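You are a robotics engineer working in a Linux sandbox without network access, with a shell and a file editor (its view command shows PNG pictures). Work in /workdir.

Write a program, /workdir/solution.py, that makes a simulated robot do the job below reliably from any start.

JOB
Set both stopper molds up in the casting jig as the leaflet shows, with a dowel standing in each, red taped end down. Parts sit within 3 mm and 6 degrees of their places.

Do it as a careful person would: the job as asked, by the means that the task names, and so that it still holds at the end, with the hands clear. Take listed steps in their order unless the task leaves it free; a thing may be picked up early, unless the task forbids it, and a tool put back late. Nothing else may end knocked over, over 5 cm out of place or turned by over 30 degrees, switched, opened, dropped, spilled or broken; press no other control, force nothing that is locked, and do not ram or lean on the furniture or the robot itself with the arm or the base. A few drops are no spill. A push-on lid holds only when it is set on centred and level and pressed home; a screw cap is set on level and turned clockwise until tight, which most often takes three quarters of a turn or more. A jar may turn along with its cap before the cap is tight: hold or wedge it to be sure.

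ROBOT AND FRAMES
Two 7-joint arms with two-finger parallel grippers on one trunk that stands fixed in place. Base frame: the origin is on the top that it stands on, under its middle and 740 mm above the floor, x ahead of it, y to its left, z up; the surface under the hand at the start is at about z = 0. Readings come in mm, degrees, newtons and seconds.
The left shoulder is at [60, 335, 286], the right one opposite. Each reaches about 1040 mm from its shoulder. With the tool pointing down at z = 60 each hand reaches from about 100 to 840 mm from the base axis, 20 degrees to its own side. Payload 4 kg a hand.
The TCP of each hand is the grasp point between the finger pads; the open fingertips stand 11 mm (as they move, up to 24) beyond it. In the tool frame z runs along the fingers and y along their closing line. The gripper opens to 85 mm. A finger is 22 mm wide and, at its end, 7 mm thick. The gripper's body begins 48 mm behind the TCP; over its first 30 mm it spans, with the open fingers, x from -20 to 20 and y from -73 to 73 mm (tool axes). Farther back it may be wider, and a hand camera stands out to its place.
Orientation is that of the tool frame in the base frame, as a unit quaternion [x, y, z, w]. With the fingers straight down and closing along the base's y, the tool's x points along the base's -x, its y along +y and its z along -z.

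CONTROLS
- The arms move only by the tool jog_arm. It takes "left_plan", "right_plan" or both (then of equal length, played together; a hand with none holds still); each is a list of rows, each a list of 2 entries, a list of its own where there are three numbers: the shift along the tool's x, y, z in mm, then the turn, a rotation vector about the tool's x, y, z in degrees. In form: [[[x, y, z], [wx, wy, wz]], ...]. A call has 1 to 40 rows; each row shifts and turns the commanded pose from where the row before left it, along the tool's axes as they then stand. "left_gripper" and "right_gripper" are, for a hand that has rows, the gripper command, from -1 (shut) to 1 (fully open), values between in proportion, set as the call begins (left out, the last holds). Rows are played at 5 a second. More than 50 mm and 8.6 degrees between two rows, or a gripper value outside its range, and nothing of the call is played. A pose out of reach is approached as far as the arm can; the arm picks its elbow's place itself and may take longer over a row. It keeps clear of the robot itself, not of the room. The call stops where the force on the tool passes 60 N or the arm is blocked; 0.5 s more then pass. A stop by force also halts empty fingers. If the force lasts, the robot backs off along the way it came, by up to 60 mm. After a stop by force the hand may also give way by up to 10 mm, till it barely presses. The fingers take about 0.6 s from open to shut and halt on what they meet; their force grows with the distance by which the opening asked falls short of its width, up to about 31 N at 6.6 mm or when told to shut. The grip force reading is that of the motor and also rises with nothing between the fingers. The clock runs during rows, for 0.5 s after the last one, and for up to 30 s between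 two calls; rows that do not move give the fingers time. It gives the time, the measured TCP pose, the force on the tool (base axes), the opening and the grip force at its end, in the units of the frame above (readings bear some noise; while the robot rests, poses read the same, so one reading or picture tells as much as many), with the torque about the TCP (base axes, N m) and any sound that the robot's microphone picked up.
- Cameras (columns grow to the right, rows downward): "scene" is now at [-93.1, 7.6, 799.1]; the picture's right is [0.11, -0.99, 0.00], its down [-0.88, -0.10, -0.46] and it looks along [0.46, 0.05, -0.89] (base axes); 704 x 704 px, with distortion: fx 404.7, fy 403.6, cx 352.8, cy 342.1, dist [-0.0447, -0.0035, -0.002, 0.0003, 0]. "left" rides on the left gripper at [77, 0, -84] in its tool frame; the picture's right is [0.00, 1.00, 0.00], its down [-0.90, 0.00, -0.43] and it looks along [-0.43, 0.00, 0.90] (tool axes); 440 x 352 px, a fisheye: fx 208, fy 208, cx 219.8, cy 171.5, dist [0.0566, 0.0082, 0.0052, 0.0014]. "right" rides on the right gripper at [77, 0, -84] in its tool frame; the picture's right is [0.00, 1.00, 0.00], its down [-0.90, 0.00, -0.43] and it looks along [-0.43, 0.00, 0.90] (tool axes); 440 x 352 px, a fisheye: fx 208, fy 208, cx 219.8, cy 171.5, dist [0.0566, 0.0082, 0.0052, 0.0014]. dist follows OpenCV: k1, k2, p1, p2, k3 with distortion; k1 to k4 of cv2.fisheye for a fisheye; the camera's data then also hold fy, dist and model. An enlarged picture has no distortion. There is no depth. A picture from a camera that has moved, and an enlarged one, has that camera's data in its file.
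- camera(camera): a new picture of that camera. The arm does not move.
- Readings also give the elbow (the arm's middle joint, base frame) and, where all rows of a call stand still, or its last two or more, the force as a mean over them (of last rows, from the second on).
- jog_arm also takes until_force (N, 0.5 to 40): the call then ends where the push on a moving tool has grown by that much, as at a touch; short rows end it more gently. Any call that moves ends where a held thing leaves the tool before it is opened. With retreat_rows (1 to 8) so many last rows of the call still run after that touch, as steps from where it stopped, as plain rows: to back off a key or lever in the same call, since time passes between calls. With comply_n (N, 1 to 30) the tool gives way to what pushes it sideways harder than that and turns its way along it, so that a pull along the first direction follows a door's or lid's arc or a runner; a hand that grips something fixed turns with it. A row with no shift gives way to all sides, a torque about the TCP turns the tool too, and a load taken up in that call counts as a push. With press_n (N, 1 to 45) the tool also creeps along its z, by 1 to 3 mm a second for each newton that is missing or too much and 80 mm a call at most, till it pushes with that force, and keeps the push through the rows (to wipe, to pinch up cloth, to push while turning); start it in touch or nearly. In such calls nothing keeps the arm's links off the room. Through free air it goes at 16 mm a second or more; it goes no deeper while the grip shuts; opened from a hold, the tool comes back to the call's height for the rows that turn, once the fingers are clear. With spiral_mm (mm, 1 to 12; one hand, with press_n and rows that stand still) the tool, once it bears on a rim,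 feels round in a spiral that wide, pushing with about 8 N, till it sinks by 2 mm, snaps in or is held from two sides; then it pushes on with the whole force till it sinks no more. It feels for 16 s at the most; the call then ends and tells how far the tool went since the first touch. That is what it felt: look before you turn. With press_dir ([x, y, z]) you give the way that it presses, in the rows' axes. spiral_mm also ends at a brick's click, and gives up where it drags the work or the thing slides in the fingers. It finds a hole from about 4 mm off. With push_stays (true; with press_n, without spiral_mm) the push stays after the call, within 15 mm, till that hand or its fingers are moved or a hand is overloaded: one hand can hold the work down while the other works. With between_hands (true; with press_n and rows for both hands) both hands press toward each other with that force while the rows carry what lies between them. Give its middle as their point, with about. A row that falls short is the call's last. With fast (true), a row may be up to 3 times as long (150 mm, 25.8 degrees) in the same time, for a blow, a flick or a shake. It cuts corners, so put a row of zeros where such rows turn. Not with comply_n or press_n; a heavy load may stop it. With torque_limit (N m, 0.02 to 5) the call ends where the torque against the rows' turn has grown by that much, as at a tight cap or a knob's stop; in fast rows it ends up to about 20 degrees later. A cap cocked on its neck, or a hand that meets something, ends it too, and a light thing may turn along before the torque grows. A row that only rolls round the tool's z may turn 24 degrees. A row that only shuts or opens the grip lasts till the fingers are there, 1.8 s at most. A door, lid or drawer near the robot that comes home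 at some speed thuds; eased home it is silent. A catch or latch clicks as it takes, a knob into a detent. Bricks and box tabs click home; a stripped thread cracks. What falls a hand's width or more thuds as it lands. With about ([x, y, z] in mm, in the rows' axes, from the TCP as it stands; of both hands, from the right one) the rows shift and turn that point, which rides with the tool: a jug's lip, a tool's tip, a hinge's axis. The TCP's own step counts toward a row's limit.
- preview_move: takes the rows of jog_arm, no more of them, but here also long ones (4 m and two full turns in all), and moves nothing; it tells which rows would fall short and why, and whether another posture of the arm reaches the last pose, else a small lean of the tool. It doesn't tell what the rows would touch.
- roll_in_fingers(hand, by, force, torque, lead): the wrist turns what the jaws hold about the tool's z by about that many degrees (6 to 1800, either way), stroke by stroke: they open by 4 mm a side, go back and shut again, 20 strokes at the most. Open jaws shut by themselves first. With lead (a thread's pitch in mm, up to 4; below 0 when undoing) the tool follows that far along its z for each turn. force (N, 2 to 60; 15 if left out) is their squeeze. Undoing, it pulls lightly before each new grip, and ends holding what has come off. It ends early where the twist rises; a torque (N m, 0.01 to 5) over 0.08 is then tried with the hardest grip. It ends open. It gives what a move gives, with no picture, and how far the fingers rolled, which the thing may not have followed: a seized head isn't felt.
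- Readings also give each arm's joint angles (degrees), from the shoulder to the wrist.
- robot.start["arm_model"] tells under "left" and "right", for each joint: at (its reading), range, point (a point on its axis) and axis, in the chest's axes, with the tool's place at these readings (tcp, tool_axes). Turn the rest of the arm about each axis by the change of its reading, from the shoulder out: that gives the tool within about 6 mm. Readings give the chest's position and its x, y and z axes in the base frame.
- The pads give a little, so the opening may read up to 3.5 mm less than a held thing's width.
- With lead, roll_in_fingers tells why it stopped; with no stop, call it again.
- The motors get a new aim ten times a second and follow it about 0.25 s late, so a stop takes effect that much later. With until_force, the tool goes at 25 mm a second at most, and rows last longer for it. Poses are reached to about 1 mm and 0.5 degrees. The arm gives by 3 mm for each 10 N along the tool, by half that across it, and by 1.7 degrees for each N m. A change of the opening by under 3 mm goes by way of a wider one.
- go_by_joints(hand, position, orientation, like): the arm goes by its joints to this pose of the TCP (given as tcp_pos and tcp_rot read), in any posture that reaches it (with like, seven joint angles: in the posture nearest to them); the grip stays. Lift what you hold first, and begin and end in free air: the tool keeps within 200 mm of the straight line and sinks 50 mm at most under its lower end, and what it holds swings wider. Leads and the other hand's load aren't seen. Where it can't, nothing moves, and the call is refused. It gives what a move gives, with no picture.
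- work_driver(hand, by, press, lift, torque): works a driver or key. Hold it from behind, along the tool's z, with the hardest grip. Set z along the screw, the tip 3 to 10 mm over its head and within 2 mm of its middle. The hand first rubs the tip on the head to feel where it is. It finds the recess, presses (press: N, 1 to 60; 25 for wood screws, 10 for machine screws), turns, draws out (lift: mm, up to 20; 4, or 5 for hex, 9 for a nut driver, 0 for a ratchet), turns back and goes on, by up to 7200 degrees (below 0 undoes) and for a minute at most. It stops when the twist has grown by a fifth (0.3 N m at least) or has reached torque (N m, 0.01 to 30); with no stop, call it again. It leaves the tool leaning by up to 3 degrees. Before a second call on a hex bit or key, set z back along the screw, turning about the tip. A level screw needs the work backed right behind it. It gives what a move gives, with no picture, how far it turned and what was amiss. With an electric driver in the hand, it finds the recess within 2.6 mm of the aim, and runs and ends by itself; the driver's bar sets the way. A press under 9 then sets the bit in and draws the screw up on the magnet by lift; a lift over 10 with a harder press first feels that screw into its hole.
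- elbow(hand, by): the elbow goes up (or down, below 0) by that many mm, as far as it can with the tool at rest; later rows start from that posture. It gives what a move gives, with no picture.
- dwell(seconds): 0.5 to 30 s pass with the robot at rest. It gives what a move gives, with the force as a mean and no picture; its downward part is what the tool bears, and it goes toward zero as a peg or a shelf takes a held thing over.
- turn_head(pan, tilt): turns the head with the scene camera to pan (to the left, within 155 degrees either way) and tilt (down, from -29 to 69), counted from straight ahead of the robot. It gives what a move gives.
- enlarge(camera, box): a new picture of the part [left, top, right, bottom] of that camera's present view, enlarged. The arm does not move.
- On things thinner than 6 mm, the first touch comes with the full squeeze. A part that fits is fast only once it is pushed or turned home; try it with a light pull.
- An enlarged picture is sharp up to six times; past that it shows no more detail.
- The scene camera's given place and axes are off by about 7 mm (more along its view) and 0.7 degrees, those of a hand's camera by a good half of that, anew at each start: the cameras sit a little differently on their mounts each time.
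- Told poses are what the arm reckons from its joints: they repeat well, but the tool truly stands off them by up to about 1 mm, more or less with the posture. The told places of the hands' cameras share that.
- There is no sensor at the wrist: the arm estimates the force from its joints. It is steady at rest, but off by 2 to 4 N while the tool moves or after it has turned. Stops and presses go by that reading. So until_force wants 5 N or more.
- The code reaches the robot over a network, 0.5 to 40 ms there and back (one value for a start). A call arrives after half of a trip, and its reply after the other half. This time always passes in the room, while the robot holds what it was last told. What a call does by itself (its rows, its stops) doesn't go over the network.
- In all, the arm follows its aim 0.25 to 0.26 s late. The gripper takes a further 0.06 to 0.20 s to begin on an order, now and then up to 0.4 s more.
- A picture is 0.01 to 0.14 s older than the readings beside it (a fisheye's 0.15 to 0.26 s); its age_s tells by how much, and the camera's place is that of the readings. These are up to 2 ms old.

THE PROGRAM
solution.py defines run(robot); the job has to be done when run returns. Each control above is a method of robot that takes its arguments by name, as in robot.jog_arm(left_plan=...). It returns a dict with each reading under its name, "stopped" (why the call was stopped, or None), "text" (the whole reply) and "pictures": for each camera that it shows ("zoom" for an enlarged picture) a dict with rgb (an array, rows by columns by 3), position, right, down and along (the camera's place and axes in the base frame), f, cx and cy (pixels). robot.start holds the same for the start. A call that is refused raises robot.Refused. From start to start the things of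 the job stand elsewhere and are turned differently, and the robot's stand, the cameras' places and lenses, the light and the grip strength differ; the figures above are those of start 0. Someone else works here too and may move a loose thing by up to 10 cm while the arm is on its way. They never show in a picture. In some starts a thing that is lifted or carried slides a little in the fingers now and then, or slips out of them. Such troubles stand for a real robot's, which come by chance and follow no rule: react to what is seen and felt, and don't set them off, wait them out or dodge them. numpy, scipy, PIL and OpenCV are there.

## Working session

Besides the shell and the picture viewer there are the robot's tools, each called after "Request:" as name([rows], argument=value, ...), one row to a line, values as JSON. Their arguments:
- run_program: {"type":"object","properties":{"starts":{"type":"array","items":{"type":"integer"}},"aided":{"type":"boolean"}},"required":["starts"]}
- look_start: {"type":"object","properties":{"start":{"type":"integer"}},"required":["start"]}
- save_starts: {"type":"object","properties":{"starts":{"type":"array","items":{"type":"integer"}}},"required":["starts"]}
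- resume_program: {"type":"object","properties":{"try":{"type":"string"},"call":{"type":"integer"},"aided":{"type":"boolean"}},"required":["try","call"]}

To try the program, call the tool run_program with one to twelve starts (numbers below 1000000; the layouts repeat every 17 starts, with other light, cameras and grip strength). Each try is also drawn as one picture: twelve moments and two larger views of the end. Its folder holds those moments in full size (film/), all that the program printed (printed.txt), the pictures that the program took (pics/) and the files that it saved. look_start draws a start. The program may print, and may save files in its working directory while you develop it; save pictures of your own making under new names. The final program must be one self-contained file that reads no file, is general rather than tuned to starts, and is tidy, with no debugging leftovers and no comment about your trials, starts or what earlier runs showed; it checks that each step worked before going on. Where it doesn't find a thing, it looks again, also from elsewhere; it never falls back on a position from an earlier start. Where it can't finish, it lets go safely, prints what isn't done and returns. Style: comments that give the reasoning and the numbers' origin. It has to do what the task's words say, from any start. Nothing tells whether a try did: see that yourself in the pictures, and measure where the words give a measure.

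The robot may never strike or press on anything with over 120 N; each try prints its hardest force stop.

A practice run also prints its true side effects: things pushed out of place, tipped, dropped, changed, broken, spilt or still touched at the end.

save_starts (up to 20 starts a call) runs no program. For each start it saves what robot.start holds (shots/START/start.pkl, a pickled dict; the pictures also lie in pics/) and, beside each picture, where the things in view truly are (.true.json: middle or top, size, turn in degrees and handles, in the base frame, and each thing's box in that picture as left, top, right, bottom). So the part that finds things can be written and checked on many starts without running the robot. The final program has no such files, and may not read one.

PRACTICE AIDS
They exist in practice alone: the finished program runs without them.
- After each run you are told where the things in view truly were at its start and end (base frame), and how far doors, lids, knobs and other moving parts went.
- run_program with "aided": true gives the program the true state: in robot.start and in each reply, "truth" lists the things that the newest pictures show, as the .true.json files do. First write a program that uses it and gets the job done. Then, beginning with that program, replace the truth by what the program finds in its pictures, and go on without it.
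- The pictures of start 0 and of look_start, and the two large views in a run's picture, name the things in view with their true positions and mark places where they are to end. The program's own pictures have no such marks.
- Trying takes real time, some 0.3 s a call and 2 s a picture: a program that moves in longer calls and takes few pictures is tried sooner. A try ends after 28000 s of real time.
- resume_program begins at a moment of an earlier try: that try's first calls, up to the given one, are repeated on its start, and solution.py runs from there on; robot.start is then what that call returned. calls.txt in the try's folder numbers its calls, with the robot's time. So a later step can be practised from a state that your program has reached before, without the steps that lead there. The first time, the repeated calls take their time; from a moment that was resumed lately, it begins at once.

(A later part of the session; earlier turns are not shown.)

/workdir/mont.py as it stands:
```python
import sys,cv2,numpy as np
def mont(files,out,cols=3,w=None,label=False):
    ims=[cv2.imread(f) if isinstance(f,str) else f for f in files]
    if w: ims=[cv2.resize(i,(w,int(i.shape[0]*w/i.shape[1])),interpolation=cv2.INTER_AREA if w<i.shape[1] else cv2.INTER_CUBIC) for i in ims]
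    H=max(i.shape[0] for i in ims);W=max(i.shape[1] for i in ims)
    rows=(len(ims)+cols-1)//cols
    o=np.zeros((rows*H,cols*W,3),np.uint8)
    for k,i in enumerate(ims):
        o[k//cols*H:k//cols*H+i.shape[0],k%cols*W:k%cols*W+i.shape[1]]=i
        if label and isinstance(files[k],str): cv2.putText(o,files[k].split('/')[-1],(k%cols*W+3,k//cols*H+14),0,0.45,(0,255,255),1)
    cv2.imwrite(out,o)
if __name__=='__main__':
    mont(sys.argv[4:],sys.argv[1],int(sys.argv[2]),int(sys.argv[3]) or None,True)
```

View /tmp/a.png

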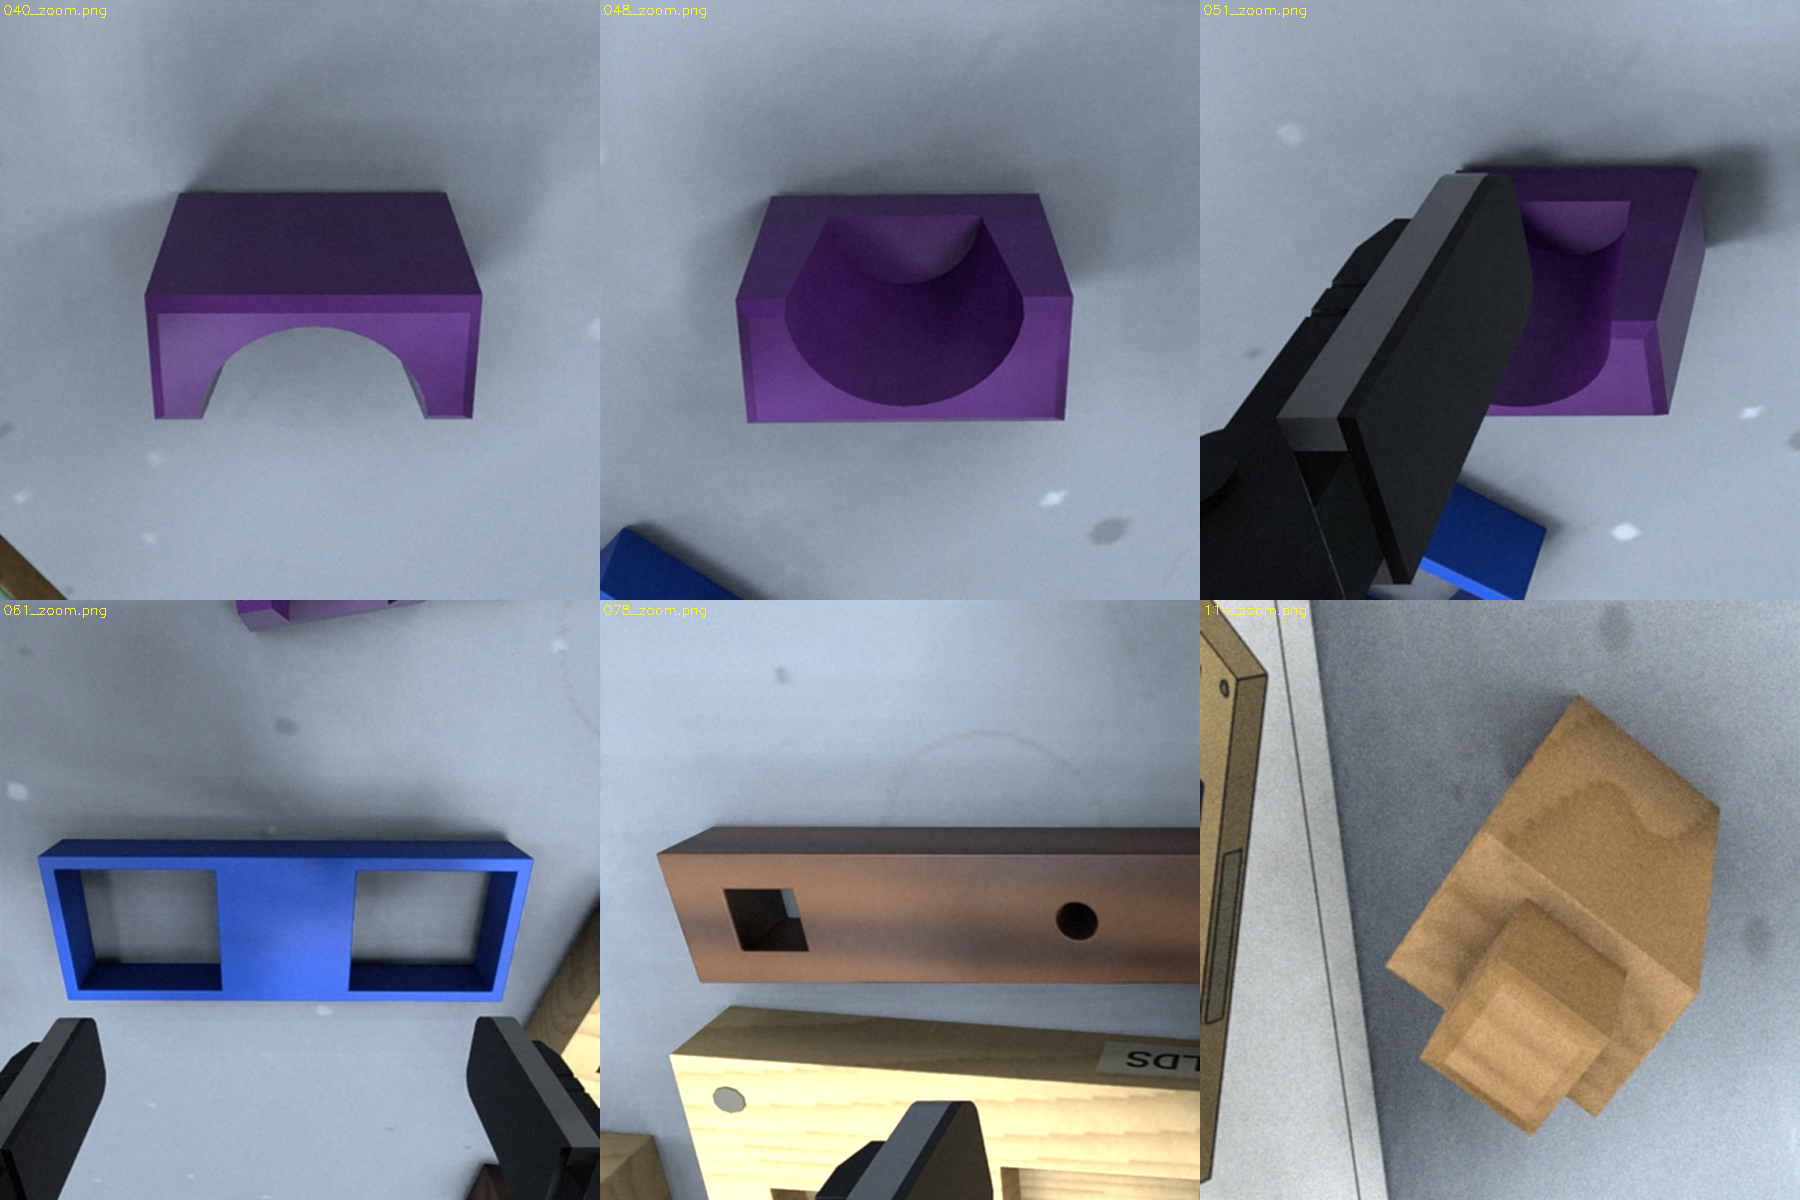

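```bash
mkdir -p /workdir/src; cd /workdir; cat > src/10_geometry.py <<'E'
# ---------------------------------------------------------------------------
# Geometry.  Poses are 4x4 matrices; lengths are in mm and angles in degrees.
# ---------------------------------------------------------------------------

def pose(position=(0, 0, 0), rotation=np.eye(3)):
    T = np.eye(4)
    T[:3, :3], T[:3, 3] = rotation, position
    return T


def shift(x=0.0, y=0.0, z=0.0):
    return pose((x, y, z))


def turn(x=0.0, y=0.0, z=0.0):
    """The turn given by a rotation vector."""
    return pose(rotation=cv2.Rodrigues(np.radians([x, y, z]))[0])


def nudge(v):
    """The pose made of the shift v[:3] and the turn v[3:]."""
    return shift(*v[:3]) @ turn(*v[3:6])


def inverse(T):
    return pose(-T[:3, :3].T @ T[:3, 3], T[:3, :3].T)


def carry(T, points):
    return np.asarray(points, float) @ T[:3, :3].T + T[:3, 3]


def rotvec(T):
    return Rotation.from_matrix(T[:3, :3]).as_rotvec(degrees=True)


def moved(T, v):
    """T shifted by v[:3] and turned by v[3:] about its own origin, both in the outer axes."""
    return pose(T[:3, 3] + v[:3], turn(*v[3:6])[:3, :3] @ T[:3, :3])


def difference(A, B):
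    """The v for which moved(B, v) is A."""
    return np.r_[A[:3, 3] - B[:3, 3], rotvec(A @ inverse(B))]


def apart(A, B):
    """Distance and angle between two poses."""
    v = difference(A, B)
    return norm(v[:3]), norm(v[3:])


def unit(v):
    return v / np.maximum(norm(v, axis=-1, keepdims=True), 1e-9)


def heading(v):
    return np.degrees(np.arctan2(v[1], v[0]))


def wrap(angle):
    return (angle + 180) % 360 - 180


def corners(xs, ys, zs):
    return np.array(list(itertools.product(xs, ys, zs)), float)


class Solid:
    """A convex body, given by its corner points."""

    def __init__(self, points):
        self.points = np.asarray(points, float)
        planes = np.unique(ConvexHull(self.points).equations.round(5), axis=0)
        self.normals, self.offsets = planes[:, :3], planes[:, 3]

    def distance(self, points):
        """How far points lie outside (below 0: inside); near a corner it errs on the short side."""
        return (points @ self.normals.T + self.offsets).max(-1)

    def hides(self, points, eye, grow):
        """Whether the body, grown by so much, stands between each point and the eye."""
        outside = points @ self.normals.T + self.offsets - grow
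        rate = (eye - points) @ self.normals.T
        rate[np.abs(rate) < 1e-9] = 1e-9
        crossing = -outside / rate
        enters = np.where(rate < 0, crossing, 0).max(1).clip(0)
        leaves = np.where(rate > 0, crossing, 1).min(1).clip(None, 1)
        return enters < leaves


def block(xs, ys, zs):
    return Solid(corners(xs, ys, zs))


E
cat > src/00_head.py <<'E'
"""Sets two stopper molds up in the casting jig."""
import functools
import itertools
from dataclasses import dataclass, field

import cv2
import numpy as np
from numpy.linalg import norm
from scipy import ndimage
from scipy.spatial import ConvexHull, cKDTree
from scipy.spatial.transform import Rotation


E
cat > src/20_shape.py <<'E'
# ---------------------------------------------------------------------------
# The shapes of the kit.  Each has its origin in the middle of its underside,
# x along its length and z up.
# ---------------------------------------------------------------------------

class Shape:
    """Convex solids for hiding and touching, and the edges that a camera can see."""

    def __init__(self, name, colour, solids, edges, alike=()):
        self.name, self.colour, self.solids = name, colour, solids
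        self.edges = np.array(edges, float)
        self.points = np.vstack([s.points for s in solids])
        self.size = np.ptp(self.points, axis=0)
        self.middle = self.points.min(0) + self.size / 2
        # The turns about its middle after which the shape is the same as before.
        self.symmetries = [np.eye(4)] + [shift(*self.middle) @ turn(*v) @ shift(*-self.middle)
                                         for v in alike]

    def edges_seen_from(self, eye):
        return self.edges

    def hides(self, points, eye, grow):
        return np.any([s.hides(points, eye, grow) for s in self.solids], axis=0)

    @functools.cached_property
    def cloud(self):
        """Points at most 5 mm apart all over the shape, for checks of clearance."""
        found = []
        for solid in self.solids:
            spans = zip(solid.points.min(0), solid.points.max(0))
            grid = corners(*[np.linspace(a, b, int((b - a) / 5) + 2) for a, b in spans])
            depth = solid.distance(grid)
            found += [grid[(depth < 0.1) & (depth > -3)], solid.points]
        found = np.vstack(found)
        return found[np.unique((found / 2.5).round(), axis=0, return_index=True)[1]]


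class Rod(Shape):
    """A round shape: its two long edges lie where the line of sight grazes it."""

    def edges_seen_from(self, eye):
        radius = self.size[0] / 2
        graze = np.arccos(min(1, radius / norm(eye[:2])))
        angles = np.arctan2(eye[1], eye[0]) + np.array([-graze, graze])
        sides = [corners([radius * np.cos(a)], [radius * np.sin(a)], [0, self.size[2]]) for a in angles]
        return np.concatenate([self.edges, sides])


def ring(xs, ys, z):
    return np.array([[xs[0], ys[0], z], [xs[1], ys[0], z], [xs[1], ys[1], z], [xs[0], ys[1], z]], float)


def span(width, middle=0.0):
    return middle - width / 2, middle + width / 2


def arc(radius, z, x=0.0, y=0.0, angles=range(0, 360, 20)):
    a = np.radians(angles)
    return np.c_[x + radius * np.cos(a), y + radius * np.sin(a), np.full(len(a), z)]


def chain(points):
    return list(zip(points[:-1], points[1:]))


def loop(points):
    return list(zip(points, np.roll(points, -1, axis=0)))


def tube(*rings):
    """The edges round each ring and from each ring to the next."""
    return [e for r in rings for e in loop(r)] + [e for a, b in chain(rings) for e in zip(a, b)]


def plate(name, colour, size, recesses, bores=(), alike=()):
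    """A block with a row of recesses (x, y, length, width, floor height) and bores (x, y, diameter)."""
    xs, ys, zs = span(size[0]), span(size[1]), (0, size[2])
    edges = tube(*[ring(xs, ys, z) for z in zs])
    solids, begin = [], xs[0]
    for x, y, length, width, floor in sorted(recesses):
        along, across = span(length, x), span(width, y)
        edges += tube(ring(along, across, floor), ring(along, across, size[2]))
        solids += [block((begin, along[0]), ys, zs), block(xs, (ys[0], across[0]), zs),
                   block(xs, (across[1], ys[1]), zs)][:1]
        # The side walls reach 1 mm into their neighbours, so that no sight passes between them.
        wide = span(length + 2, x)
        solids += [block(wide, (ys[0], across[0]), zs), block(wide, (across[1], ys[1]), zs)]
        if floor:
            solids.append(block(wide, ys, (0, floor)))
        begin = along[1]
    solids.append(block((begin, xs[1]), ys, zs))
    edges += [e for x, y, diameter in bores for z in zs for e in loop(arc(diameter / 2, z, x, y))]
    return Shape(name, colour, solids, edges, alike)


E
cat > src/40_fit.py <<'E'
# ---------------------------------------------------------------------------
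# Fitting shapes to the edges in pictures.
# ---------------------------------------------------------------------------

def visible_samples(view, shape, T, blockers, spacing):
    """Points about `spacing` pixels apart on the edges in view, and the edges' directions there.

    T is the shape's pose in the camera's frame; blockers are (shape, pose) in that frame too.
    """
    eye = inverse(T)[:3, 3]
    edges = shape.edges_seen_from(eye)
    edges = edges[(carry(T, edges)[..., 2] > 10).all(1)]
    ends = view.pixels(carry(T, edges))
    lengths = norm(ends[:, 1] - ends[:, 0], axis=1)
    along = np.arange(spacing / 2, lengths.sum(), spacing)
    index = np.searchsorted(np.cumsum(lengths), along)
    back = (np.cumsum(lengths)[index] - along) / lengths[index]
    ways = edges[index, 1] - edges[index, 0]
    points = edges[index, 1] - back[:, None] * ways
    keep = view.shows(carry(T, points), border=4)
    points, ways = points[keep], ways[keep]
    # An edge lies on its own shape, which is shrunk a little for the test; other things are grown,
    # since their places are less sure and their own edges would mislead.
    keep = ~shape.hides(points, eye, -0.15)
    for other, B in blockers:
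        keep &= ~other.hides(carry(inverse(B) @ T, points), inverse(B)[:3, 3], 0.3)
    return points[keep], unit(ways[keep])


def silhouette(view, shape, T):
    mask = np.zeros(view.size[::-1], np.uint8)
    for solid in shape.solids:
        points = carry(T, solid.points)
        points[:, 2] = points[:, 2].clip(5)
        outline = cv2.convexHull((view.pixels(points) * 16).astype(np.int32))
        cv2.fillConvexPoly(mask, outline, 1, shift=4)
    return mask


def sample(image, uv):
    uv = uv.astype(np.float32)
    return cv2.remap(image, uv[..., 0], uv[..., 1], cv2.INTER_LINEAR, borderMode=cv2.BORDER_REPLICATE)


class EdgeSearch:
    """For each sample on a shape's edges: the picture's edges that lie across it, and their merit."""

    KEPT = 6

    def __init__(self, view, shape, T, blockers, reach_mm):
        self.view = view
        self.points, ways = visible_samples(view, shape, T, blockers, spacing=5)
        if len(self.points) > 500:
            some = np.linspace(0, len(self.points) - 1, 500).astype(int)
            self.points, ways = self.points[some], ways[some]
        self.count = len(self.points)
        self.uv = view.pixels(carry(T, self.points))
        tangent = unit(view.pixels(carry(T, self.points + 0.1 * ways)) - self.uv)
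        self.normal = tangent[:, ::-1] * [1, -1]
        self.scale = view.f / carry(T, self.points)[:, 2]
        self.offsets, self.merits = np.zeros((2, self.count, self.KEPT))
        self.outline = np.zeros(self.count, bool)
        if self.count:
            reach = int(np.clip(reach_mm * np.median(self.scale), 4, 90)) + 3
            self._scan(shape, T, tangent, np.arange(-reach, reach + 1.0))

    def _scan(self, shape, T, tangent, steps):
        lines = self.uv[:, None] + steps[:, None] * self.normal[:, None]
        strips = [lines + k * tangent[:, None] for k in range(-3, 4)]
        tone = np.mean([sample(self.view.tone, s) for s in strips], axis=0)
        own = np.mean([sample(self.view.likeness(shape.colour), s) for s in strips[1::2]], axis=0)
        slope = norm(ndimage.gaussian_filter1d(tone, 0.9, axis=1, order=1), axis=2)
        before, after = np.roll(slope, 1, 1), np.roll(slope, -1, 1)
        # Grain gives slopes of about 0.01; edges that are far stronger all count the same.
        merit = slope ** 2 / (slope ** 2 + 0.03 ** 2) * ((slope >= before) & (slope > after))
        merit[:, :3] = merit[:, -3:] = 0
        # The shape's colour has to lie on the side where the shape is, and rather not on the other.
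        mask = silhouette(self.view, shape, T).astype(np.float32)
        inside = [sample(mask, (self.uv + k * self.normal)[:, None]) > 0.5 for k in (-2.5, 2.5)]
        for covered, k in zip(inside, (3, -3)):
            beside = np.roll(own, k, 1)
            merit *= np.where(covered, 0.15 + 0.85 * beside, 1 - 0.6 * beside)
        self.outline = (inside[0] != inside[1])[:, 0]
        fraction = (0.5 * (after - before) / np.maximum(2 * slope - before - after, 1e-9)).clip(-1, 1)
        best = np.argsort(-merit, axis=1)[:, :self.KEPT]
        self.offsets = np.take_along_axis(steps + fraction, best, 1)
        self.merits = np.take_along_axis(merit, best, 1)

    def displacement(self, T):
        return ((self.view.pixels(carry(T, self.points)) - self.uv) * self.normal).sum(1)


@dataclass
class Fit:
    x: np.ndarray       # the parameters found
    support: list       # for each shape in each view, 0 to 1: how well edges bear its outline out
    counts: list        # how many samples of that outline were in view

    @property
    def quality(self):
        return float(np.dot(self.support, self.counts) / max(sum(self.counts), 20))


def fit_edges(scene, spread, reaches=(5.0, 1.5, 0.6), tries=24):
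    """Finds the parameters x for which scene(x) matches the pictures best.

    scene(x) lists (view, shape, pose in the camera's frame, blockers).  spread is how far each
    parameter is likely to be from 0.  The search narrows over `reaches` (mm across an edge).
    """
    spread = np.asarray(spread, float)
    x = np.zeros(len(spread))
    for stage, reach in enumerate(reaches):
        searches = [EdgeSearch(*entry, reach) for entry in scene(x)]
        if not sum(s.count for s in searches):
            return Fit(x, [0.0] * len(searches), [0] * len(searches))
        # Pixels across each edge for one spread of each parameter.
        J = np.transpose([np.concatenate([s.displacement(entry[2])
                                          for s, entry in zip(searches, scene(x + 0.01 * step))]) / 0.01
                          for step in np.diag(spread)])
        offsets, merits, scale = (np.concatenate([getattr(s, key) for s in searches])
                                  for key in ("offsets", "merits", "scale"))
        # Several beginnings, so that an edge does not settle for its neighbour.
        u = np.random.default_rng(0).normal(size=(1 if stage else tries, len(x)))
        u[0] = 0
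        for share in np.geomspace(0.3, 0.02, 9):
            blur = np.maximum(share * reach * scale, 0.7)
            for _ in range(2):
                misses = offsets - (u @ J.T)[..., None]
                pull = merits * np.exp(-0.5 * (misses / blur[:, None]) ** 2)
                total = pull.sum(2)
                # Neighbouring samples share their errors: four of them count as one.
                trust = 0.25 / ((total + 0.15) * blur ** 2)
                normal = (J.T * (trust * total)[:, None]) @ J + np.eye(len(x))
                gradient = (trust * (pull * misses).sum(2)) @ J - (u + x / spread)
                u += np.linalg.solve(normal, gradient[..., None])[..., 0]
        best = np.argmax(0.25 * np.log(total + 0.15).sum(1) - 0.5 * ((u + x / spread) ** 2).sum(1))
        x = x + u[best] * spread
    met = ((np.abs(misses[best]) < 1.5) * (merits / 0.3).clip(0, 1)).max(1)
    pieces = np.split(met, np.cumsum([s.count for s in searches])[:-1])
    counts = [int(s.outline.sum()) for s in searches]
    return Fit(x, [p[s.outline].sum() / max(n, 1) for p, s, n in zip(pieces, searches, counts)], counts)


E
cat > src/30_view.py <<'E'
# ---------------------------------------------------------------------------
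# Pictures.
# ---------------------------------------------------------------------------

# Hue (from, to; degrees) and least saturation of the materials, once the table is made grey.
COLOURS = {
    "purple": (255, 315, 0.22),
    "blue": (205, 245, 0.35),
    "walnut": (-10, 32, 0.14),
    "oak": (20, 42, 0.30),
    "pine": (25, 55, 0.25),
    "dowel": (-20, 55, 0.20),
    "red": (-20, 12, 0.50),
    "any": (-180, 540, 0.27),
}


class View:
    """An enlarged picture, which has no distortion, with the camera that took it."""

    def __init__(self, picture, camera):
        self.camera = camera
        self.rgb = picture["rgb"].astype(np.float32)
        self.size = self.rgb.shape[1::-1]
        self.f, self.centre = picture["f"], np.array([picture["cx"], picture["cy"]])
        self.told = told_pose(picture)
        self._likeness = {}

    @property
    def pose(self):
        return self.told @ self.camera.correction

    def pixels(self, points):
        """Where points given in the camera's frame appear."""
        return points[..., :2] / np.maximum(points[..., 2:], 1) * self.f + self.centre

    def shows(self, points, border=0):
        uv = self.pixels(points)
        return (points[..., 2] > 10) & ((uv >= border) & (uv <= np.array(self.size) - 1 - border)).all(-1)

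    def rays(self, uv):
        uv = (np.asarray(uv, float) - self.centre) / self.f
        return unit(np.concatenate([uv, np.ones(uv.shape[:-1] + (1,))], -1) @ self.pose[:3, :3].T)

    def at_height(self, uv, z):
        """The points of height z that lie behind these pixels."""
        rays, eye = self.rays(uv), self.pose[:3, 3]
        return eye + rays * (z - eye[2]) / np.minimum(rays[..., 2:], -0.01)

    @functools.cached_property
    def tone(self):
        """Brightness, compressed so that an edge in shadow counts nearly as much as one in light."""
        return np.log(self.rgb + 40)

    @functools.cached_property
    def hsv(self):
        balanced = cv2.GaussianBlur(self.rgb, (0, 0), 0.8) / self.camera.grey
        return cv2.cvtColor(balanced.astype(np.float32), cv2.COLOR_RGB2HSV)

    def likeness(self, colour):
        """For each pixel, 0 to 1: how much it looks like that material."""
        if colour not in self._likeness:
            low, high, least = COLOURS[colour]
            hue, saturation, value = np.moveaxis(self.hsv, 2, 0)
            within = (high - low) / 2 - np.abs(wrap(hue - (low + high) / 2))
            # Near black, grain alone looks saturated.
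            saturation = saturation * value / (value + 8)
            likeness = (within / 8 + 0.5).clip(0, 1) * ((saturation / least - 1) * 2 + 0.5).clip(0, 1)
            self._likeness[colour] = likeness.astype(np.float32)
        return self._likeness[colour]


def told_pose(picture):
    axes = np.c_[picture["right"], picture["down"], picture["along"]]
    return pose(picture["position"], Rotation.from_matrix(axes).as_matrix())


E
cat > exp/dev.py <<'E'
import glob,pickle,time,sys
for _f in sorted(glob.glob('/workdir/src/[0-9]*.py')): exec(compile(open(_f).read(),_f,'exec'))
sys.path.insert(0,'/workdir')
from mont import mont
np.set_printoptions(precision=2,suppress=True,linewidth=170)
class Cam:
    def __init__(s,grey=(1,1,1)): s.correction=np.eye(4);s.grey=np.array(grey,float)/np.mean(grey)
def overlay(view,items,gain=1.5,up=1):
    im=np.ascontiguousarray(np.clip(view.rgb[...,::-1]*gain,0,255).astype(np.uint8))
    if up>1: im=cv2.resize(im,None,fx=up,fy=up,interpolation=cv2.INTER_CUBIC)
    for shape,T,bl in items:
        P,_=visible_samples(view,shape,T,bl,5)
        for u in view.pixels(carry(T,P)): cv2.circle(im,tuple((((u+.5)*up-.5)*16).round().astype(int)),10,(0,255,0),-1,cv2.LINE_AA,4)
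    return im
E
cat > exp/m1.py <<'E'
exec(open('/workdir/exp/dev.py').read())
S=pickle.load(open('runs/004_start2/saved.pkl','rb'))
cams={'scene':Cam([96,104,112]),'left':Cam([102,110,118]),'right':Cam([125,133,138])}
for z in S:
    if z['tag']=='jig' and 'tcp' in z:
        T=inverse(z['tcp'])@told_pose(z);print(z['cam'],T[:3,3],rotvec(T),z['box'].round(),z['f'],z['cx'],z['cy'])
z=[z for z in S if z['tag']=='jig'][2];v=View(z,cams['left'])
cv2.imwrite('/tmp/a.png',overlay(v,[],1,2))
E
python exp/m1.py | sed -n '1~3p'
```

```text
left [ 76.43   0.08 -84.05] [-19.93 -19.98  88.37] [129.  92. 311. 154.] 453.2 220.6 335.6
left [ 76.83   0.18 -83.95] [-19.91 -19.98  88.35] [ 80.  98. 229. 195.] 519.3 418.6 295.4
left [ 76.88  -0.14 -83.91] [-19.94 -19.99  88.3 ] [170. 137. 270. 256.] 735.9 222.8 125.0
left [ 77.1   -0.23 -83.9 ] [-20.05 -20.1   88.37] [211.  98. 360. 195.] 516.8 25.1 294.9
left [ 76.3   -0.15 -83.9 ] [-19.98 -19.94  88.36] [163.   0. 276. 160.] 448.9 220.6 466.8
right [ 76.2    0.25 -85.3 ] [-19.91 -19.9   88.44] [211.  98. 360. 195.] 516.8 25.1 294.9
right [ 76.26  -0.68 -85.72] [-19.92 -19.88  88.41] [170. 137. 270. 256.] 735.9 222.8 125.0
right [ 77.83  -0.27 -85.66] [-20.04 -19.99  88.39] [ 80.  98. 229. 195.] 519.3 418.6 295.4
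right [ 76.86   0.68 -85.72] [-19.86 -19.97  88.34] [163.   0. 276. 160.] 448.9 220.6 466.8
```

```bash
cd /workdir; cat > exp/m2.py <<'E'
exec(open('/workdir/exp/dev.py').read())
import json
def load(f):
    d=json.load(open(f+'.json'));d['rgb']=cv2.imread(f+'.png')[...,::-1];return View(d,Cam())
v=load('runs/002_start2/pics/011_zoom');k=704/600
print(v.at_height(np.array([[30,159],[562,144],[580,302],[24,318],[57,219],[112,218],[112,250],[165,198],[257,195],[258,265],[338,193],[430,190],[435,261],[484,208],[542,238]])*k,22))
print('bar',v.at_height(np.array([[54,390],[569,337],[577,390],[78,401],[106,399],[107,425],[224,399],[405,380],[519,355],[551,378]])*k,20))
v=load('runs/002_start2/pics/012_zoom')
print('rack',v.at_height((np.array([[643,257],[1030,246],[1072,448],[669,460],[697,282],[778,280],[704,329],[904,276],[995,321],[757,411],[971,405]])-[600,0])*k,30))
v=load('runs/002_start2/pics/013_zoom')
P=v.at_height((np.array([[1269,390],[1676,289],[1704,403],[1281,396],[1419,363],[1436,463],[1535,334],[1668,301]])-[1200,0])*k,20);print('collar',carry(turn(z=-105),P-P[0]))
v=load('runs/002_start2/pics/001_zoom')
print('leaf',v.at_height((np.array([[1260,1104],[1746,1083]])-[1200,600])*k,0),v.at_height((np.array([[1205,700]])-[1200,600])*k,265))
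E
python exp/m2.py
```

```text
[[ 386.66  115.74   22.  ]
 [ 385.98 -182.96   22.  ]
 [ 286.57 -181.91   22.  ]
 [ 287.49  116.46   22.  ]
 [ 347.61   99.93   22.  ]
 [ 347.18   69.69   22.  ]
 [ 327.17   69.6    22.  ]
 [ 358.84   40.43   22.  ]
 [ 358.96  -10.53   22.  ]
 [ 315.12   -9.68   22.  ]
 [ 358.66  -55.44   22.  ]
 [ 358.78 -106.55   22.  ]
 [ 314.2  -105.93   22.  ]
 [ 346.28 -135.48   22.  ]
 [ 326.35 -165.53   22.  ]]
bar [[ 245.7    99.89   20.  ]
 [ 266.95 -174.16   20.  ]
 [ 236.02 -174.98   20.  ]
 [ 238.95   87.19   20.  ]
 [ 239.58   72.53   20.  ]
 [ 224.8    71.92   20.  ]
 [ 237.4    10.66   20.  ]
 [ 244.95  -84.98   20.  ]
 [ 257.33 -146.47   20.  ]
 [ 243.4  -162.04   20.  ]]
rack [[ 416.51 -211.52   30.  ]
 [ 416.29 -360.65   30.  ]
 [ 327.4  -359.69   30.  ]
 [ 327.59 -210.45   30.  ]
 [ 404.49 -230.74   30.  ]
 [ 404.3  -261.73   30.  ]
 [ 383.46 -230.67   30.  ]
 [ 404.41 -310.06   30.  ]
 [ 383.12 -341.16   30.  ]
 [ 347.17 -245.72   30.  ]
 [ 346.94 -325.65   30.  ]]
collar [[   0.      0.      0.  ]
 [-154.03    1.33    0.  ]
 [-153.23   52.66    0.  ]
 [  -3.87    3.85    0.  ]
 [ -55.29    4.85    0.  ]
 [ -53.82   48.49    0.  ]
 [ -99.13    5.16   -0.  ]
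 [-149.99    5.63    0.  ]]
leaf [[ 512.57  140.35    0.  ]
 [ 520.09 -280.35   -0.  ]] [[654.28 142.31 265.  ]]
```

```bash
cd /workdir; cat > exp/m3.py <<'E'
exec(open('/workdir/exp/dev.py').read())
S=pickle.load(open('runs/004_start2/saved.pkl','rb'))
cams={'scene':Cam([96,104,112]),'left':Cam([102,110,118]),'right':Cam([125,133,138])}
Z=[z for z in S if z['tag']=='jig']
V=[View(z,cams[z['cam']]) for z in Z]
JIG=plate('jig','pine',(300,100,22),[(-118,0,31,21,4),(118,0,31,21,4),(48,0,51,45,10),(-48,0,51,45,10)])
T0=shift(340,-22,0)@turn(z=-90)
def edge_report(shape,obs,reach=1.0):
    # residual of each straight edge in mm, towards the outside of its coordinate
    res={}
    for v,T in obs:
        s=EdgeSearch(v,shape,T,[],reach)
        k=np.argmax(s.merits*np.exp(-.5*(s.offsets/s.scale[:,None]/reach)**2),1);off=s.offsets[np.arange(s.count),k];m=s.merits[np.arange(s.count),k]
        G=np.array([s.displacement(T@shift(*e*.1))*10 for e in np.eye(3)]).T
        for i in range(s.count):
            if m[i]<.15: continue
            d=norm(np.cross(s.points[i]-shape.edges[:,0],unit(shape.edges[:,1]-shape.edges[:,0])),axis=1)+np.abs(norm(s.points[i]-shape.edges[:,0],axis=1)+norm(s.points[i]-shape.edges[:,1],axis=1)-norm(shape.edges[:,1]-shape.edges[:,0],axis=1))
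            res.setdefault(int(np.argmin(d)),[]).append(np.r_[G[i],off[i]])
    for e,r in sorted(res.items()):
        r=np.array(r)
        if len(r)<15: continue
        w=np.ones(len(r))
        for _ in range(10):
            A=r[:,:3]*w[:,None];x=np.linalg.solve(A.T@r[:,:3]+np.eye(3)*1,A.T@r[:,3]);w=1/(1+((r[:,:3]@x-r[:,3])/.4)**2)
        print(shape.edges[e].mean(0),'along','xyz'[np.argmax(np.abs(np.diff(shape.edges[e],axis=0)))],len(r),x)
if __name__=='__main__':
  ims=[];obs=[]
  for z,v in zip(Z,V):
    t=time.time()
    f=fit_edges(lambda x:[(v,JIG,inverse(v.pose)@moved(T0,x),[])],[6,6,6,1,1,1],(15,4,1.2,.6))
    T=inverse(v.pose)@moved(T0,f.x);obs.append((v,T))
    print(z['cam'],int(heading(-z['tcp'][:3,0])) if 'tcp' in z else '',v.f,f.x,round(f.quality,2),round(time.time()-t,2))
    ims.append(overlay(v,[(JIG,T,[])],1.2))
  edge_report(JIG,[o for o in obs if o[0].f>500],2.0)
  mont(ims[:6],'/tmp/a.png',3,600)
E
python exp/m3.py
```

```text
scene  1850.9 [ -2.26 -10.83  -1.96  -0.34   0.19  -0.36] 1.0 0.08
left 179 453.2 [-5.11  3.02  3.08  0.12  1.82  0.11] 1.0 0.04
left 179 275.5 [-4.12  2.39  3.65  0.11  0.09  0.12] 0.82 0.04
left 179 516.8 [-4.01  2.58  4.41  0.26 -0.08  0.08] 1.0 0.04
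left 179 519.3 [-4.    2.08  4.3   0.03 -0.09  0.18] 1.0 0.04
left 90 299.4 [-4.22  0.99  3.71  0.1   0.09  0.09] 1.0 0.04
left 90 448.9 [-4.17  1.02  3.48  0.04 -0.12  0.11] 1.0 0.04
left 90 735.9 [-4.14  1.11  3.68  0.13 -0.23  0.1 ] 1.0 0.05
left 0 275.5 [-5.61  1.17  3.83 -0.18 -0.16  0.13] 1.0 0.04
left 0 519.3 [-5.62  1.4   4.1  -0.2  -0.14  0.16] 0.93 0.04
left 0 516.8 [-5.63  1.1   4.08 -0.13 -0.08  0.09] 0.92 0.04
left -89 299.4 [-5.58  2.36  3.64 -0.17  0.32  0.1 ] 1.0 0.04
left -89 735.9 [-5.4   2.2   3.6  -0.15  0.12  0.11] 1.0 0.05
left -89 448.9 [-5.47  2.3   3.7  -0.19  0.18  0.1 ] 1.0 0.04
right -179 453.2 [-10.28   2.05   8.32  -0.06   2.26   0.19] 0.98 0.05
right -179 275.5 [-9.1   2.13  9.01 -0.06  0.03  0.18] 0.94 0.04
right -179 516.8 [-8.94  2.35  9.78  0.11 -0.28  0.14] 1.0 0.04
right -179 519.3 [-8.96  1.82  9.66 -0.17 -0.23  0.24] 1.0 0.05
right -89 299.4 [-5.73 -1.14  9.25  0.11  0.21  0.15] 1.0 0.04
right -89 735.9 [-5.54 -1.28  9.38  0.12  0.01  0.16] 1.0 0.05
right -89 448.9 [-5.59 -1.22  9.33  0.04 -0.03  0.15] 1.0 0.04
right 0 275.5 [-2.86  2.44  9.44  0.07 -0.    0.17] 0.99 0.04
right 0 519.3 [-2.91  2.68  9.82  0.1   0.1   0.23] 0.92 0.04
right 0 516.8 [-2.97  2.3   9.84  0.07  0.12  0.11] 0.93 0.04
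right 90 299.4 [-5.97  5.51  9.11 -0.06  0.27  0.16] 1.0 0.04
right 90 448.9 [-5.96  5.6   9.2  -0.02  0.11  0.18] 1.0 0.04
right 90 735.9 [-5.95  5.66  9.27  0.02  0.14  0.17] 1.0 0.05
[  0. -50.   0.] along x 320 [-0.    0.1  -1.04]
[ 0. 50.  0.] along x 304 [ 0.    0.04 -0.08]
[  0. -50.  22.] along x 1109 [0.   0.04 0.08]
[150.   0.  22.] along y 258 [-0.08  0.    0.12]
[ 0. 50. 22.] along x 1112 [-0.   -0.02  0.21]
[-150.    0.   22.] along y 255 [ 0.1  -0.    0.13]
[-150.  -50.   11.] along z 19 [ 0.35  0.06 -0.  ]
[150. -50.  11.] along z 18 [-0.37  0.11 -0.  ]
[150.  50.  11.] along z 16 [-0.18 -0.07  0.  ]
[-150.   50.   11.] along z 16 [ 0.03 -0.05 -0.  ]
[-118.   -10.5    4. ] along x 30 [ 0.   -0.39  1.71]
[-118.    10.5    4. ] along x 40 [0.   0.12 0.25]
[-133.5    0.     4. ] along y 44 [0.01 0.   0.14]
[-118.   -10.5   22. ] along x 91 [-0.    0.11  0.08]
[-102.5    0.    22. ] along y 65 [-0.07  0.    0.04]
[-118.    10.5   22. ] along x 90 [ 0.   -0.04 -0.09]
[-133.5    0.    22. ] along y 66 [-0.03 -0.   -0.04]
[-133.5  -10.5   13. ] along z 24 [-0.11 -0.07  0.  ]
[-133.5   10.5   13. ] along z 27 [-0.11  0.22 -0.  ]
[-48.  -22.5  10. ] along x 86 [ 0.   -1.14 -1.4 ]
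[-48.   22.5  10. ] along x 100 [-0.   -0.11 -0.99]
[-73.5   0.   10. ] along y 127 [ 0.08 -0.   -1.09]
[-48.  -22.5  22. ] along x 161 [-0.   -0.04 -0.12]
[-22.5   0.   22. ] along y 143 [-0.09 -0.   -0.23]
[-48.   22.5  22. ] along x 161 [ 0.    0.03 -0.04]
[-73.5   0.   22. ] along y 140 [-0.12 -0.   -0.07]
[ 48.  -22.5  10. ] along x 86 [ 0.   -1.13 -1.21]
[73.5  0.  10. ] along y 128 [-0.03 -0.   -1.39]
[48.  22.5 10. ] along x 98 [ 0.   -0.13 -0.96]
[ 48.  -22.5  22. ] along x 161 [ 0.   -0.02 -0.03]
[73.5  0.  22. ] along y 140 [ 0.16  0.   -0.13]
[48.  22.5 22. ] along x 161 [ 0.    0.05 -0.05]
[22.5  0.  22. ] along y 146 [ 0.08 -0.   -0.22]
[73.5 22.5 16. ] along z 17 [ 0.27  0.3  -0.  ]
[118.  -10.5   4. ] along x 30 [-0.   -0.39  1.22]
[133.5   0.    4. ] along y 46 [-0.39  0.   -0.72]
[118.   10.5   4. ] along x 38 [-0.    0.12  0.43]
[118.  -10.5  22. ] along x 91 [-0.    0.1   0.02]
[133.5   0.   22. ] along y 65 [-0.02 -0.    0.  ]
[118.   10.5  22. ] along x 91 [-0.   -0.05 -0.03]
[102.5   0.   22. ] along y 63 [ 0.06 -0.    0.01]
[133.5 -10.5  13. ] along z 24 [-0.21 -0.01  0.  ]
[133.5  10.5  13. ] along z 23 [-0.14  0.5  -0.  ]
```

View /tmp/a.png

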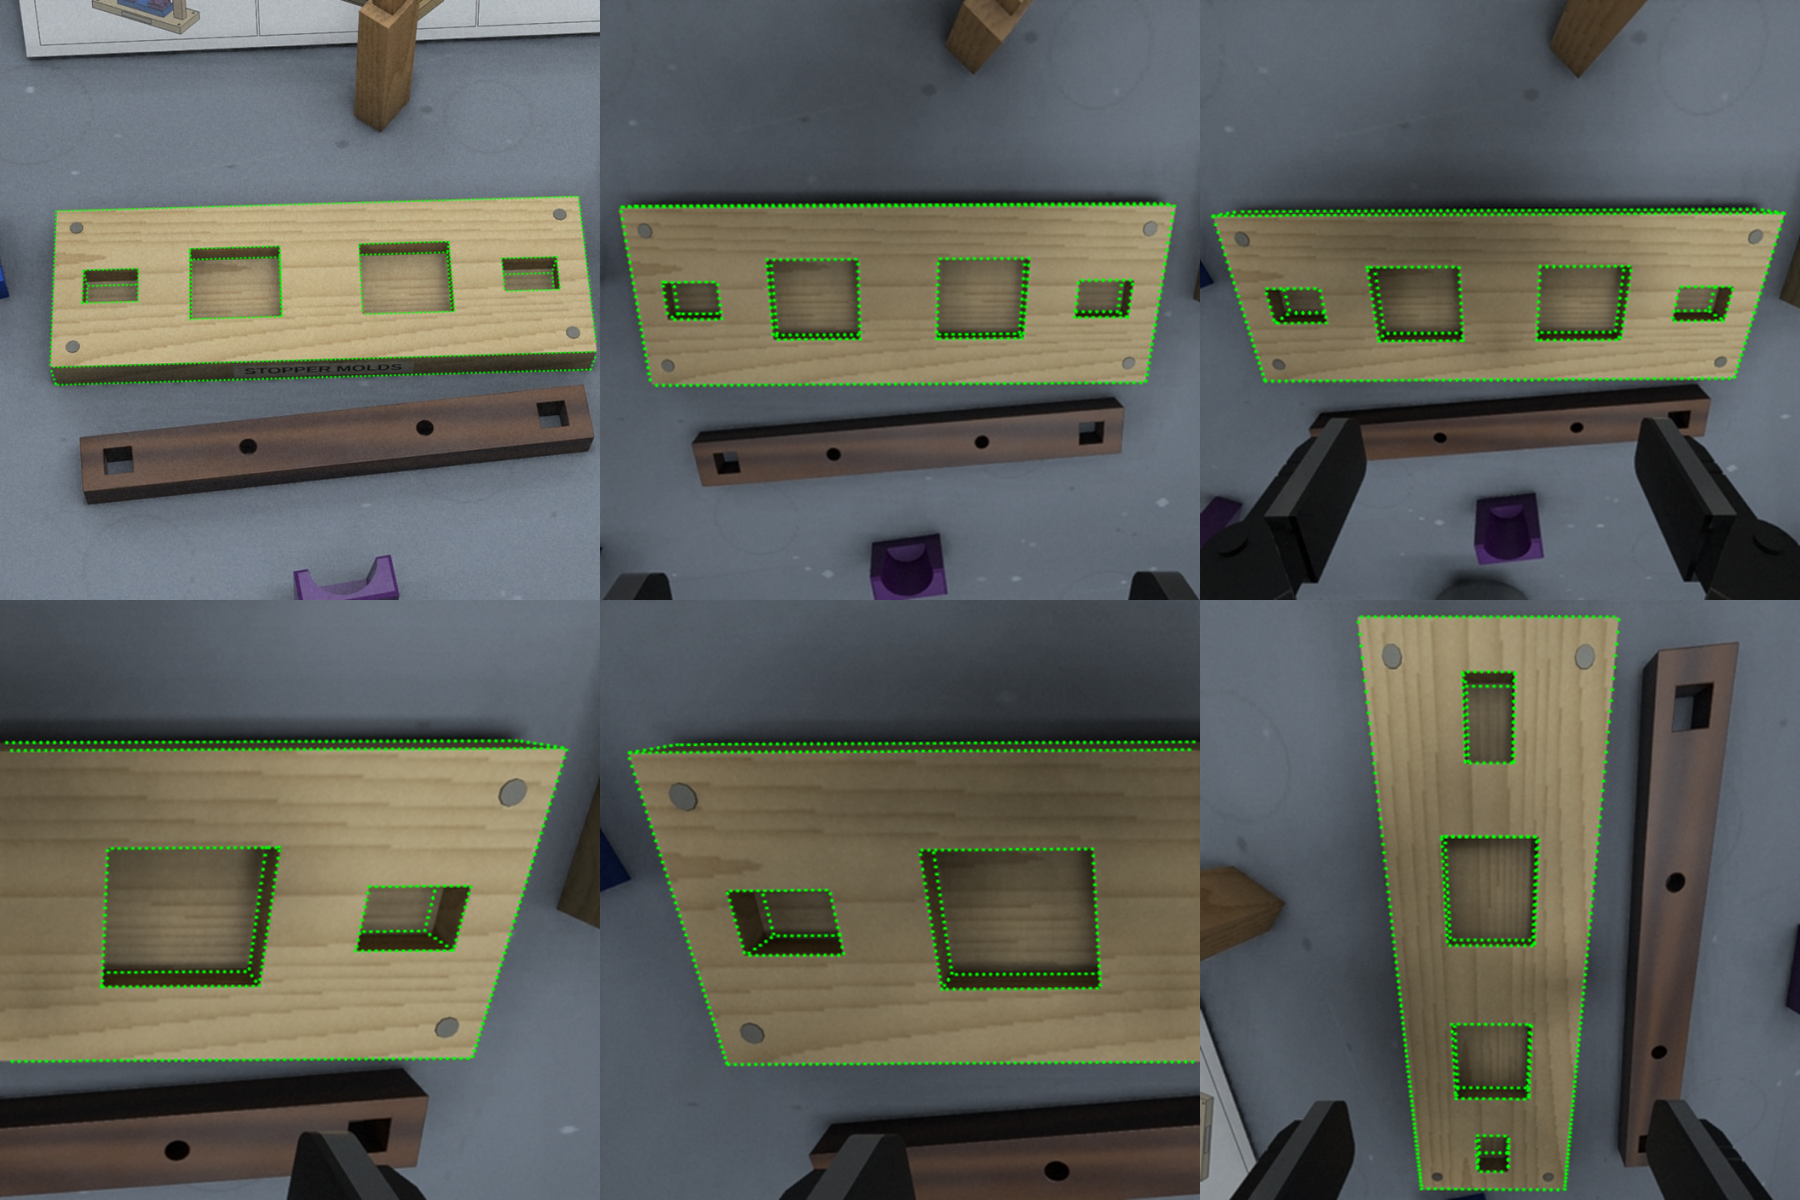

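```bash
cd /workdir; cat > exp/m4.py <<'E'
exec(open('/workdir/exp/dev.py').read())
from scipy.optimize import least_squares
S=pickle.load(open('runs/004_start2/saved.pkl','rb'))
cams={'scene':Cam([96,104,112]),'left':Cam([102,110,118]),'right':Cam([125,133,138])}
import json
def load(f):
    d=json.load(open(f+'.json'));d['rgb']=cv2.imread(f+'.png')[...,::-1];d['cam']='scene';return d
def jig(d): return plate('jig','pine',(d['L'],d['W'],d['H']),[(s*118,0,d['sl'],d['sw'],d['sf']) for s in(-1,1)]+[(s*d['px'],0,d['pl'],d['pw'],d['pf']) for s in(-1,1)])
def bar(d): return plate('bar','walnut',(276,d['W'],d['H']),[(s*d['sx'],0,d['sl'],d['sw'],0) for s in(-1,1)],[(s*d['bx'],0,d['bd']) for s in(-1,1)])
def collar(d): return plate('collar','blue',(d['L'],d['W'],d['H']),[(s*48,0,d['sl'],d['sw'],0) for s in(-1,1)])
def rack(d): return plate('rack','pine',(d['L'],d['W'],d['H']),[(s*40,d['sy'],d['sl'],d['sw'],d['sf']) for s in(-1,1)],[(s*40,d['by'],d['bd']) for s in(-1,1)])
def upright(d):
    body=[ring(span(30),span(d['W']),z) for z in(0,d['sh'])]
    ten=[ring(span(w),span(w),z) for w,z in((d['t'],d['sh']),(d['t'],d['tz']),(d['tt'],124))]
    return Shape('up','oak',[Solid(np.vstack(body)),Solid(np.vstack(ten))],tube(*body)+tube(*ten))
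def half(d):
    xs=span(50);y0=11-d['W']
    base,sh=ring(xs,(y0,11),0),ring(xs,(y0,11),d['cz']);top=ring(span(50-2*d['c']),(y0+d['c'],11),d['H'])
    A=np.linspace(180,360,13);rim=arc(d['r1'],d['H'],0,11,A);fl=arc(d['r0'],d['fz'],0,11,A)
    o=[3,0,1,2]
    E=loop(base)+chain(sh[o])+chain(np.r_[rim[:1],top[o],rim[-1:]])+list(zip(base,sh))+list(zip(sh,top))+chain(rim)+loop(fl)+[(rim[0],fl[0]),(rim[-1],fl[-1])]
    sol=[block(xs,(y0,11),(0,d['fz']))]
    for i,j,c in((0,2,[3,0]),(2,4,[0]),(4,6,[0]),(6,8,[1]),(8,10,[1]),(10,12,[1,2]),(6,6,[0,1])):
        sol.append(Solid(np.r_[rim[[i,j]],fl[[i,j]],base[c],sh[c],top[c]]))
    return Shape('half','purple',sol,E)
def measure(make,d,Z,Ts,out):
    V=[View(z,cams[z['cam']]) for z in Z];keys=list(d);sh=make(d)
    P=[]
    for v,T0 in zip(V,Ts):
        f=fit_edges(lambda x:[(v,sh,inverse(v.pose)@moved(T0,x),[])],[6,6,6,.7,.7,.7],(15,4,1.5),tries=60);P.append(inverse(v.pose)@moved(T0,f.x))
    for reach in(3,2,1.2,.8,.5,.4):
        sh=make(d);obs=[]
        for v,T in zip(V,P):
            s=EdgeSearch(v,sh,T,[],reach*2)
            sc=s.merits*np.exp(-.5*(s.offsets/np.maximum(s.scale[:,None]*reach,1))**2);k=np.argmax(sc,1);ar=np.arange(s.count);ok=sc[ar,k]>.08
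            a,b=sh.edges[:,0],sh.edges[:,1];Q=s.points[ok]
            e=np.argmin(norm(Q[:,None]-a,axis=2)+norm(Q[:,None]-b,axis=2)-norm(a-b,axis=1),1);fr=norm(Q-a[e],axis=1)/norm(b[e]-a[e],axis=1)
            obs.append((e,fr[:,None],s.uv[ok]+s.normal[ok]*s.offsets[ar,k][ok,None],s.normal[ok]))
        def res(x):
            E=make(dict(zip(keys,x))).edges if (res.k!=tuple(x[:len(keys)])) else res.E
            res.k=tuple(x[:len(keys)]);res.E=E
            return np.concatenate([((v.pixels(carry(moved(T,y),E[e,0]*(1-fr)+E[e,1]*fr))-uv)*n).sum(1) for v,T,y,(e,fr,uv,n) in zip(V,P,x[len(keys):].reshape(-1,6),obs)]+[(x-x0)*.3])
        res.k=None;x0=np.r_[[d[k] for k in keys],np.zeros(6*len(V))]
        r=least_squares(lambda u:res(x0+u-1),np.ones(len(x0)),loss='cauchy',f_scale=max(.3,reach*.6),max_nfev=15,diff_step=1e-3);x=x0+r.x-1
        d=dict(zip(keys,x));P=[moved(T,y) for T,y in zip(P,x[len(keys):].reshape(-1,6))]
    print(make.__name__,{k:round(float(x),2) for k,x in d.items()},'res',np.median(np.abs(r.fun)).round(2))
    out+=[overlay(v,[(make(d),T,[])],1.8) for v,T in zip(V,P)][:3]
if __name__=='__main__':
  out=[];g=lambda t:[z for z in S if z['tag']==t]
  at=lambda x,y,a,n:[shift(x,y)@turn(z=a)]*n
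  Z=[z for z in g('jig') if z['f']>440][:12]+[load('runs/002_start2/pics/011_zoom')]
  measure(jig,dict(L=300,W=100,H=24,sl=31,sw=21,sf=6,px=48,pl=51,pw=45,pf=10),Z,at(335,-20,-90,20),[])
  measure(bar,dict(W=32,H=20,sx=118,sl=15,sw=15,bx=48,bd=10),[z for z in g('bar') if z['f']>400],at(240,-25,-85,9),[])
  measure(collar,dict(L=156,W=54,H=20,sl=51,sw=45),g('collar'),at(349,241,105,9),[])
  measure(upright,dict(W=20,sh=102,t=14,tz=121,tt=11),g('upright'),at(466,-62,141,9),out)
  measure(rack,dict(L=150,W=90,H=30,sy=22,sl=31,sw=21,sf=6,by=-25,bd=10),g('rack'),at(375,-275,-90,9),out)
  H=g('half')
  measure(half,dict(W=22,H=46,c=2,cz=43,r1=17,r0=14,fz=8),[H[0],H[2],H[4],load('runs/002_start2/pics/015_zoom'),load('runs/002_start2/pics/013_zoom')],at(282,401,56,3)+at(149,-26,-81,1)+at(453,256,113,1),out)
  mont(out,'/tmp/a.png',3,500)
E
time python exp/m4.py
```

```text
jig {'L': 299.86, 'W': 99.87, 'H': 23.42, 'sl': 30.9, 'sw': 20.81, 'sf': 9.81, 'px': 48.05, 'pl': 51.07, 'pw': 44.98, 'pf': 9.78} res 0.08
bar {'W': 31.76, 'H': 19.94, 'sx': 118.1, 'sl': 15.43, 'sw': 15.38, 'bx': 48.03, 'bd': 9.33} res 0.06
collar {'L': 155.79, 'W': 53.85, 'H': 19.3, 'sl': 51.16, 'sw': 45.16} res 0.08
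upright {'W': 20.04, 'sh': 101.31, 't': 13.99, 'tz': 123.99, 'tt': 13.98} res 0.19
rack {'L': 149.95, 'W': 89.96, 'H': 25.52, 'sy': 21.94, 'sl': 31.4, 'sw': 21.48, 'sf': 3.99, 'by': -22.59, 'bd': 13.57} res 0.08
half {'W': 21.97, 'H': 44.87, 'c': 1.96, 'cz': 42.69, 'r1': 17.78, 'r0': 13.44, 'fz': 10.83} res 0.17
real	0m15.757s
user	0m27.924s
sys	0m0.383s
```

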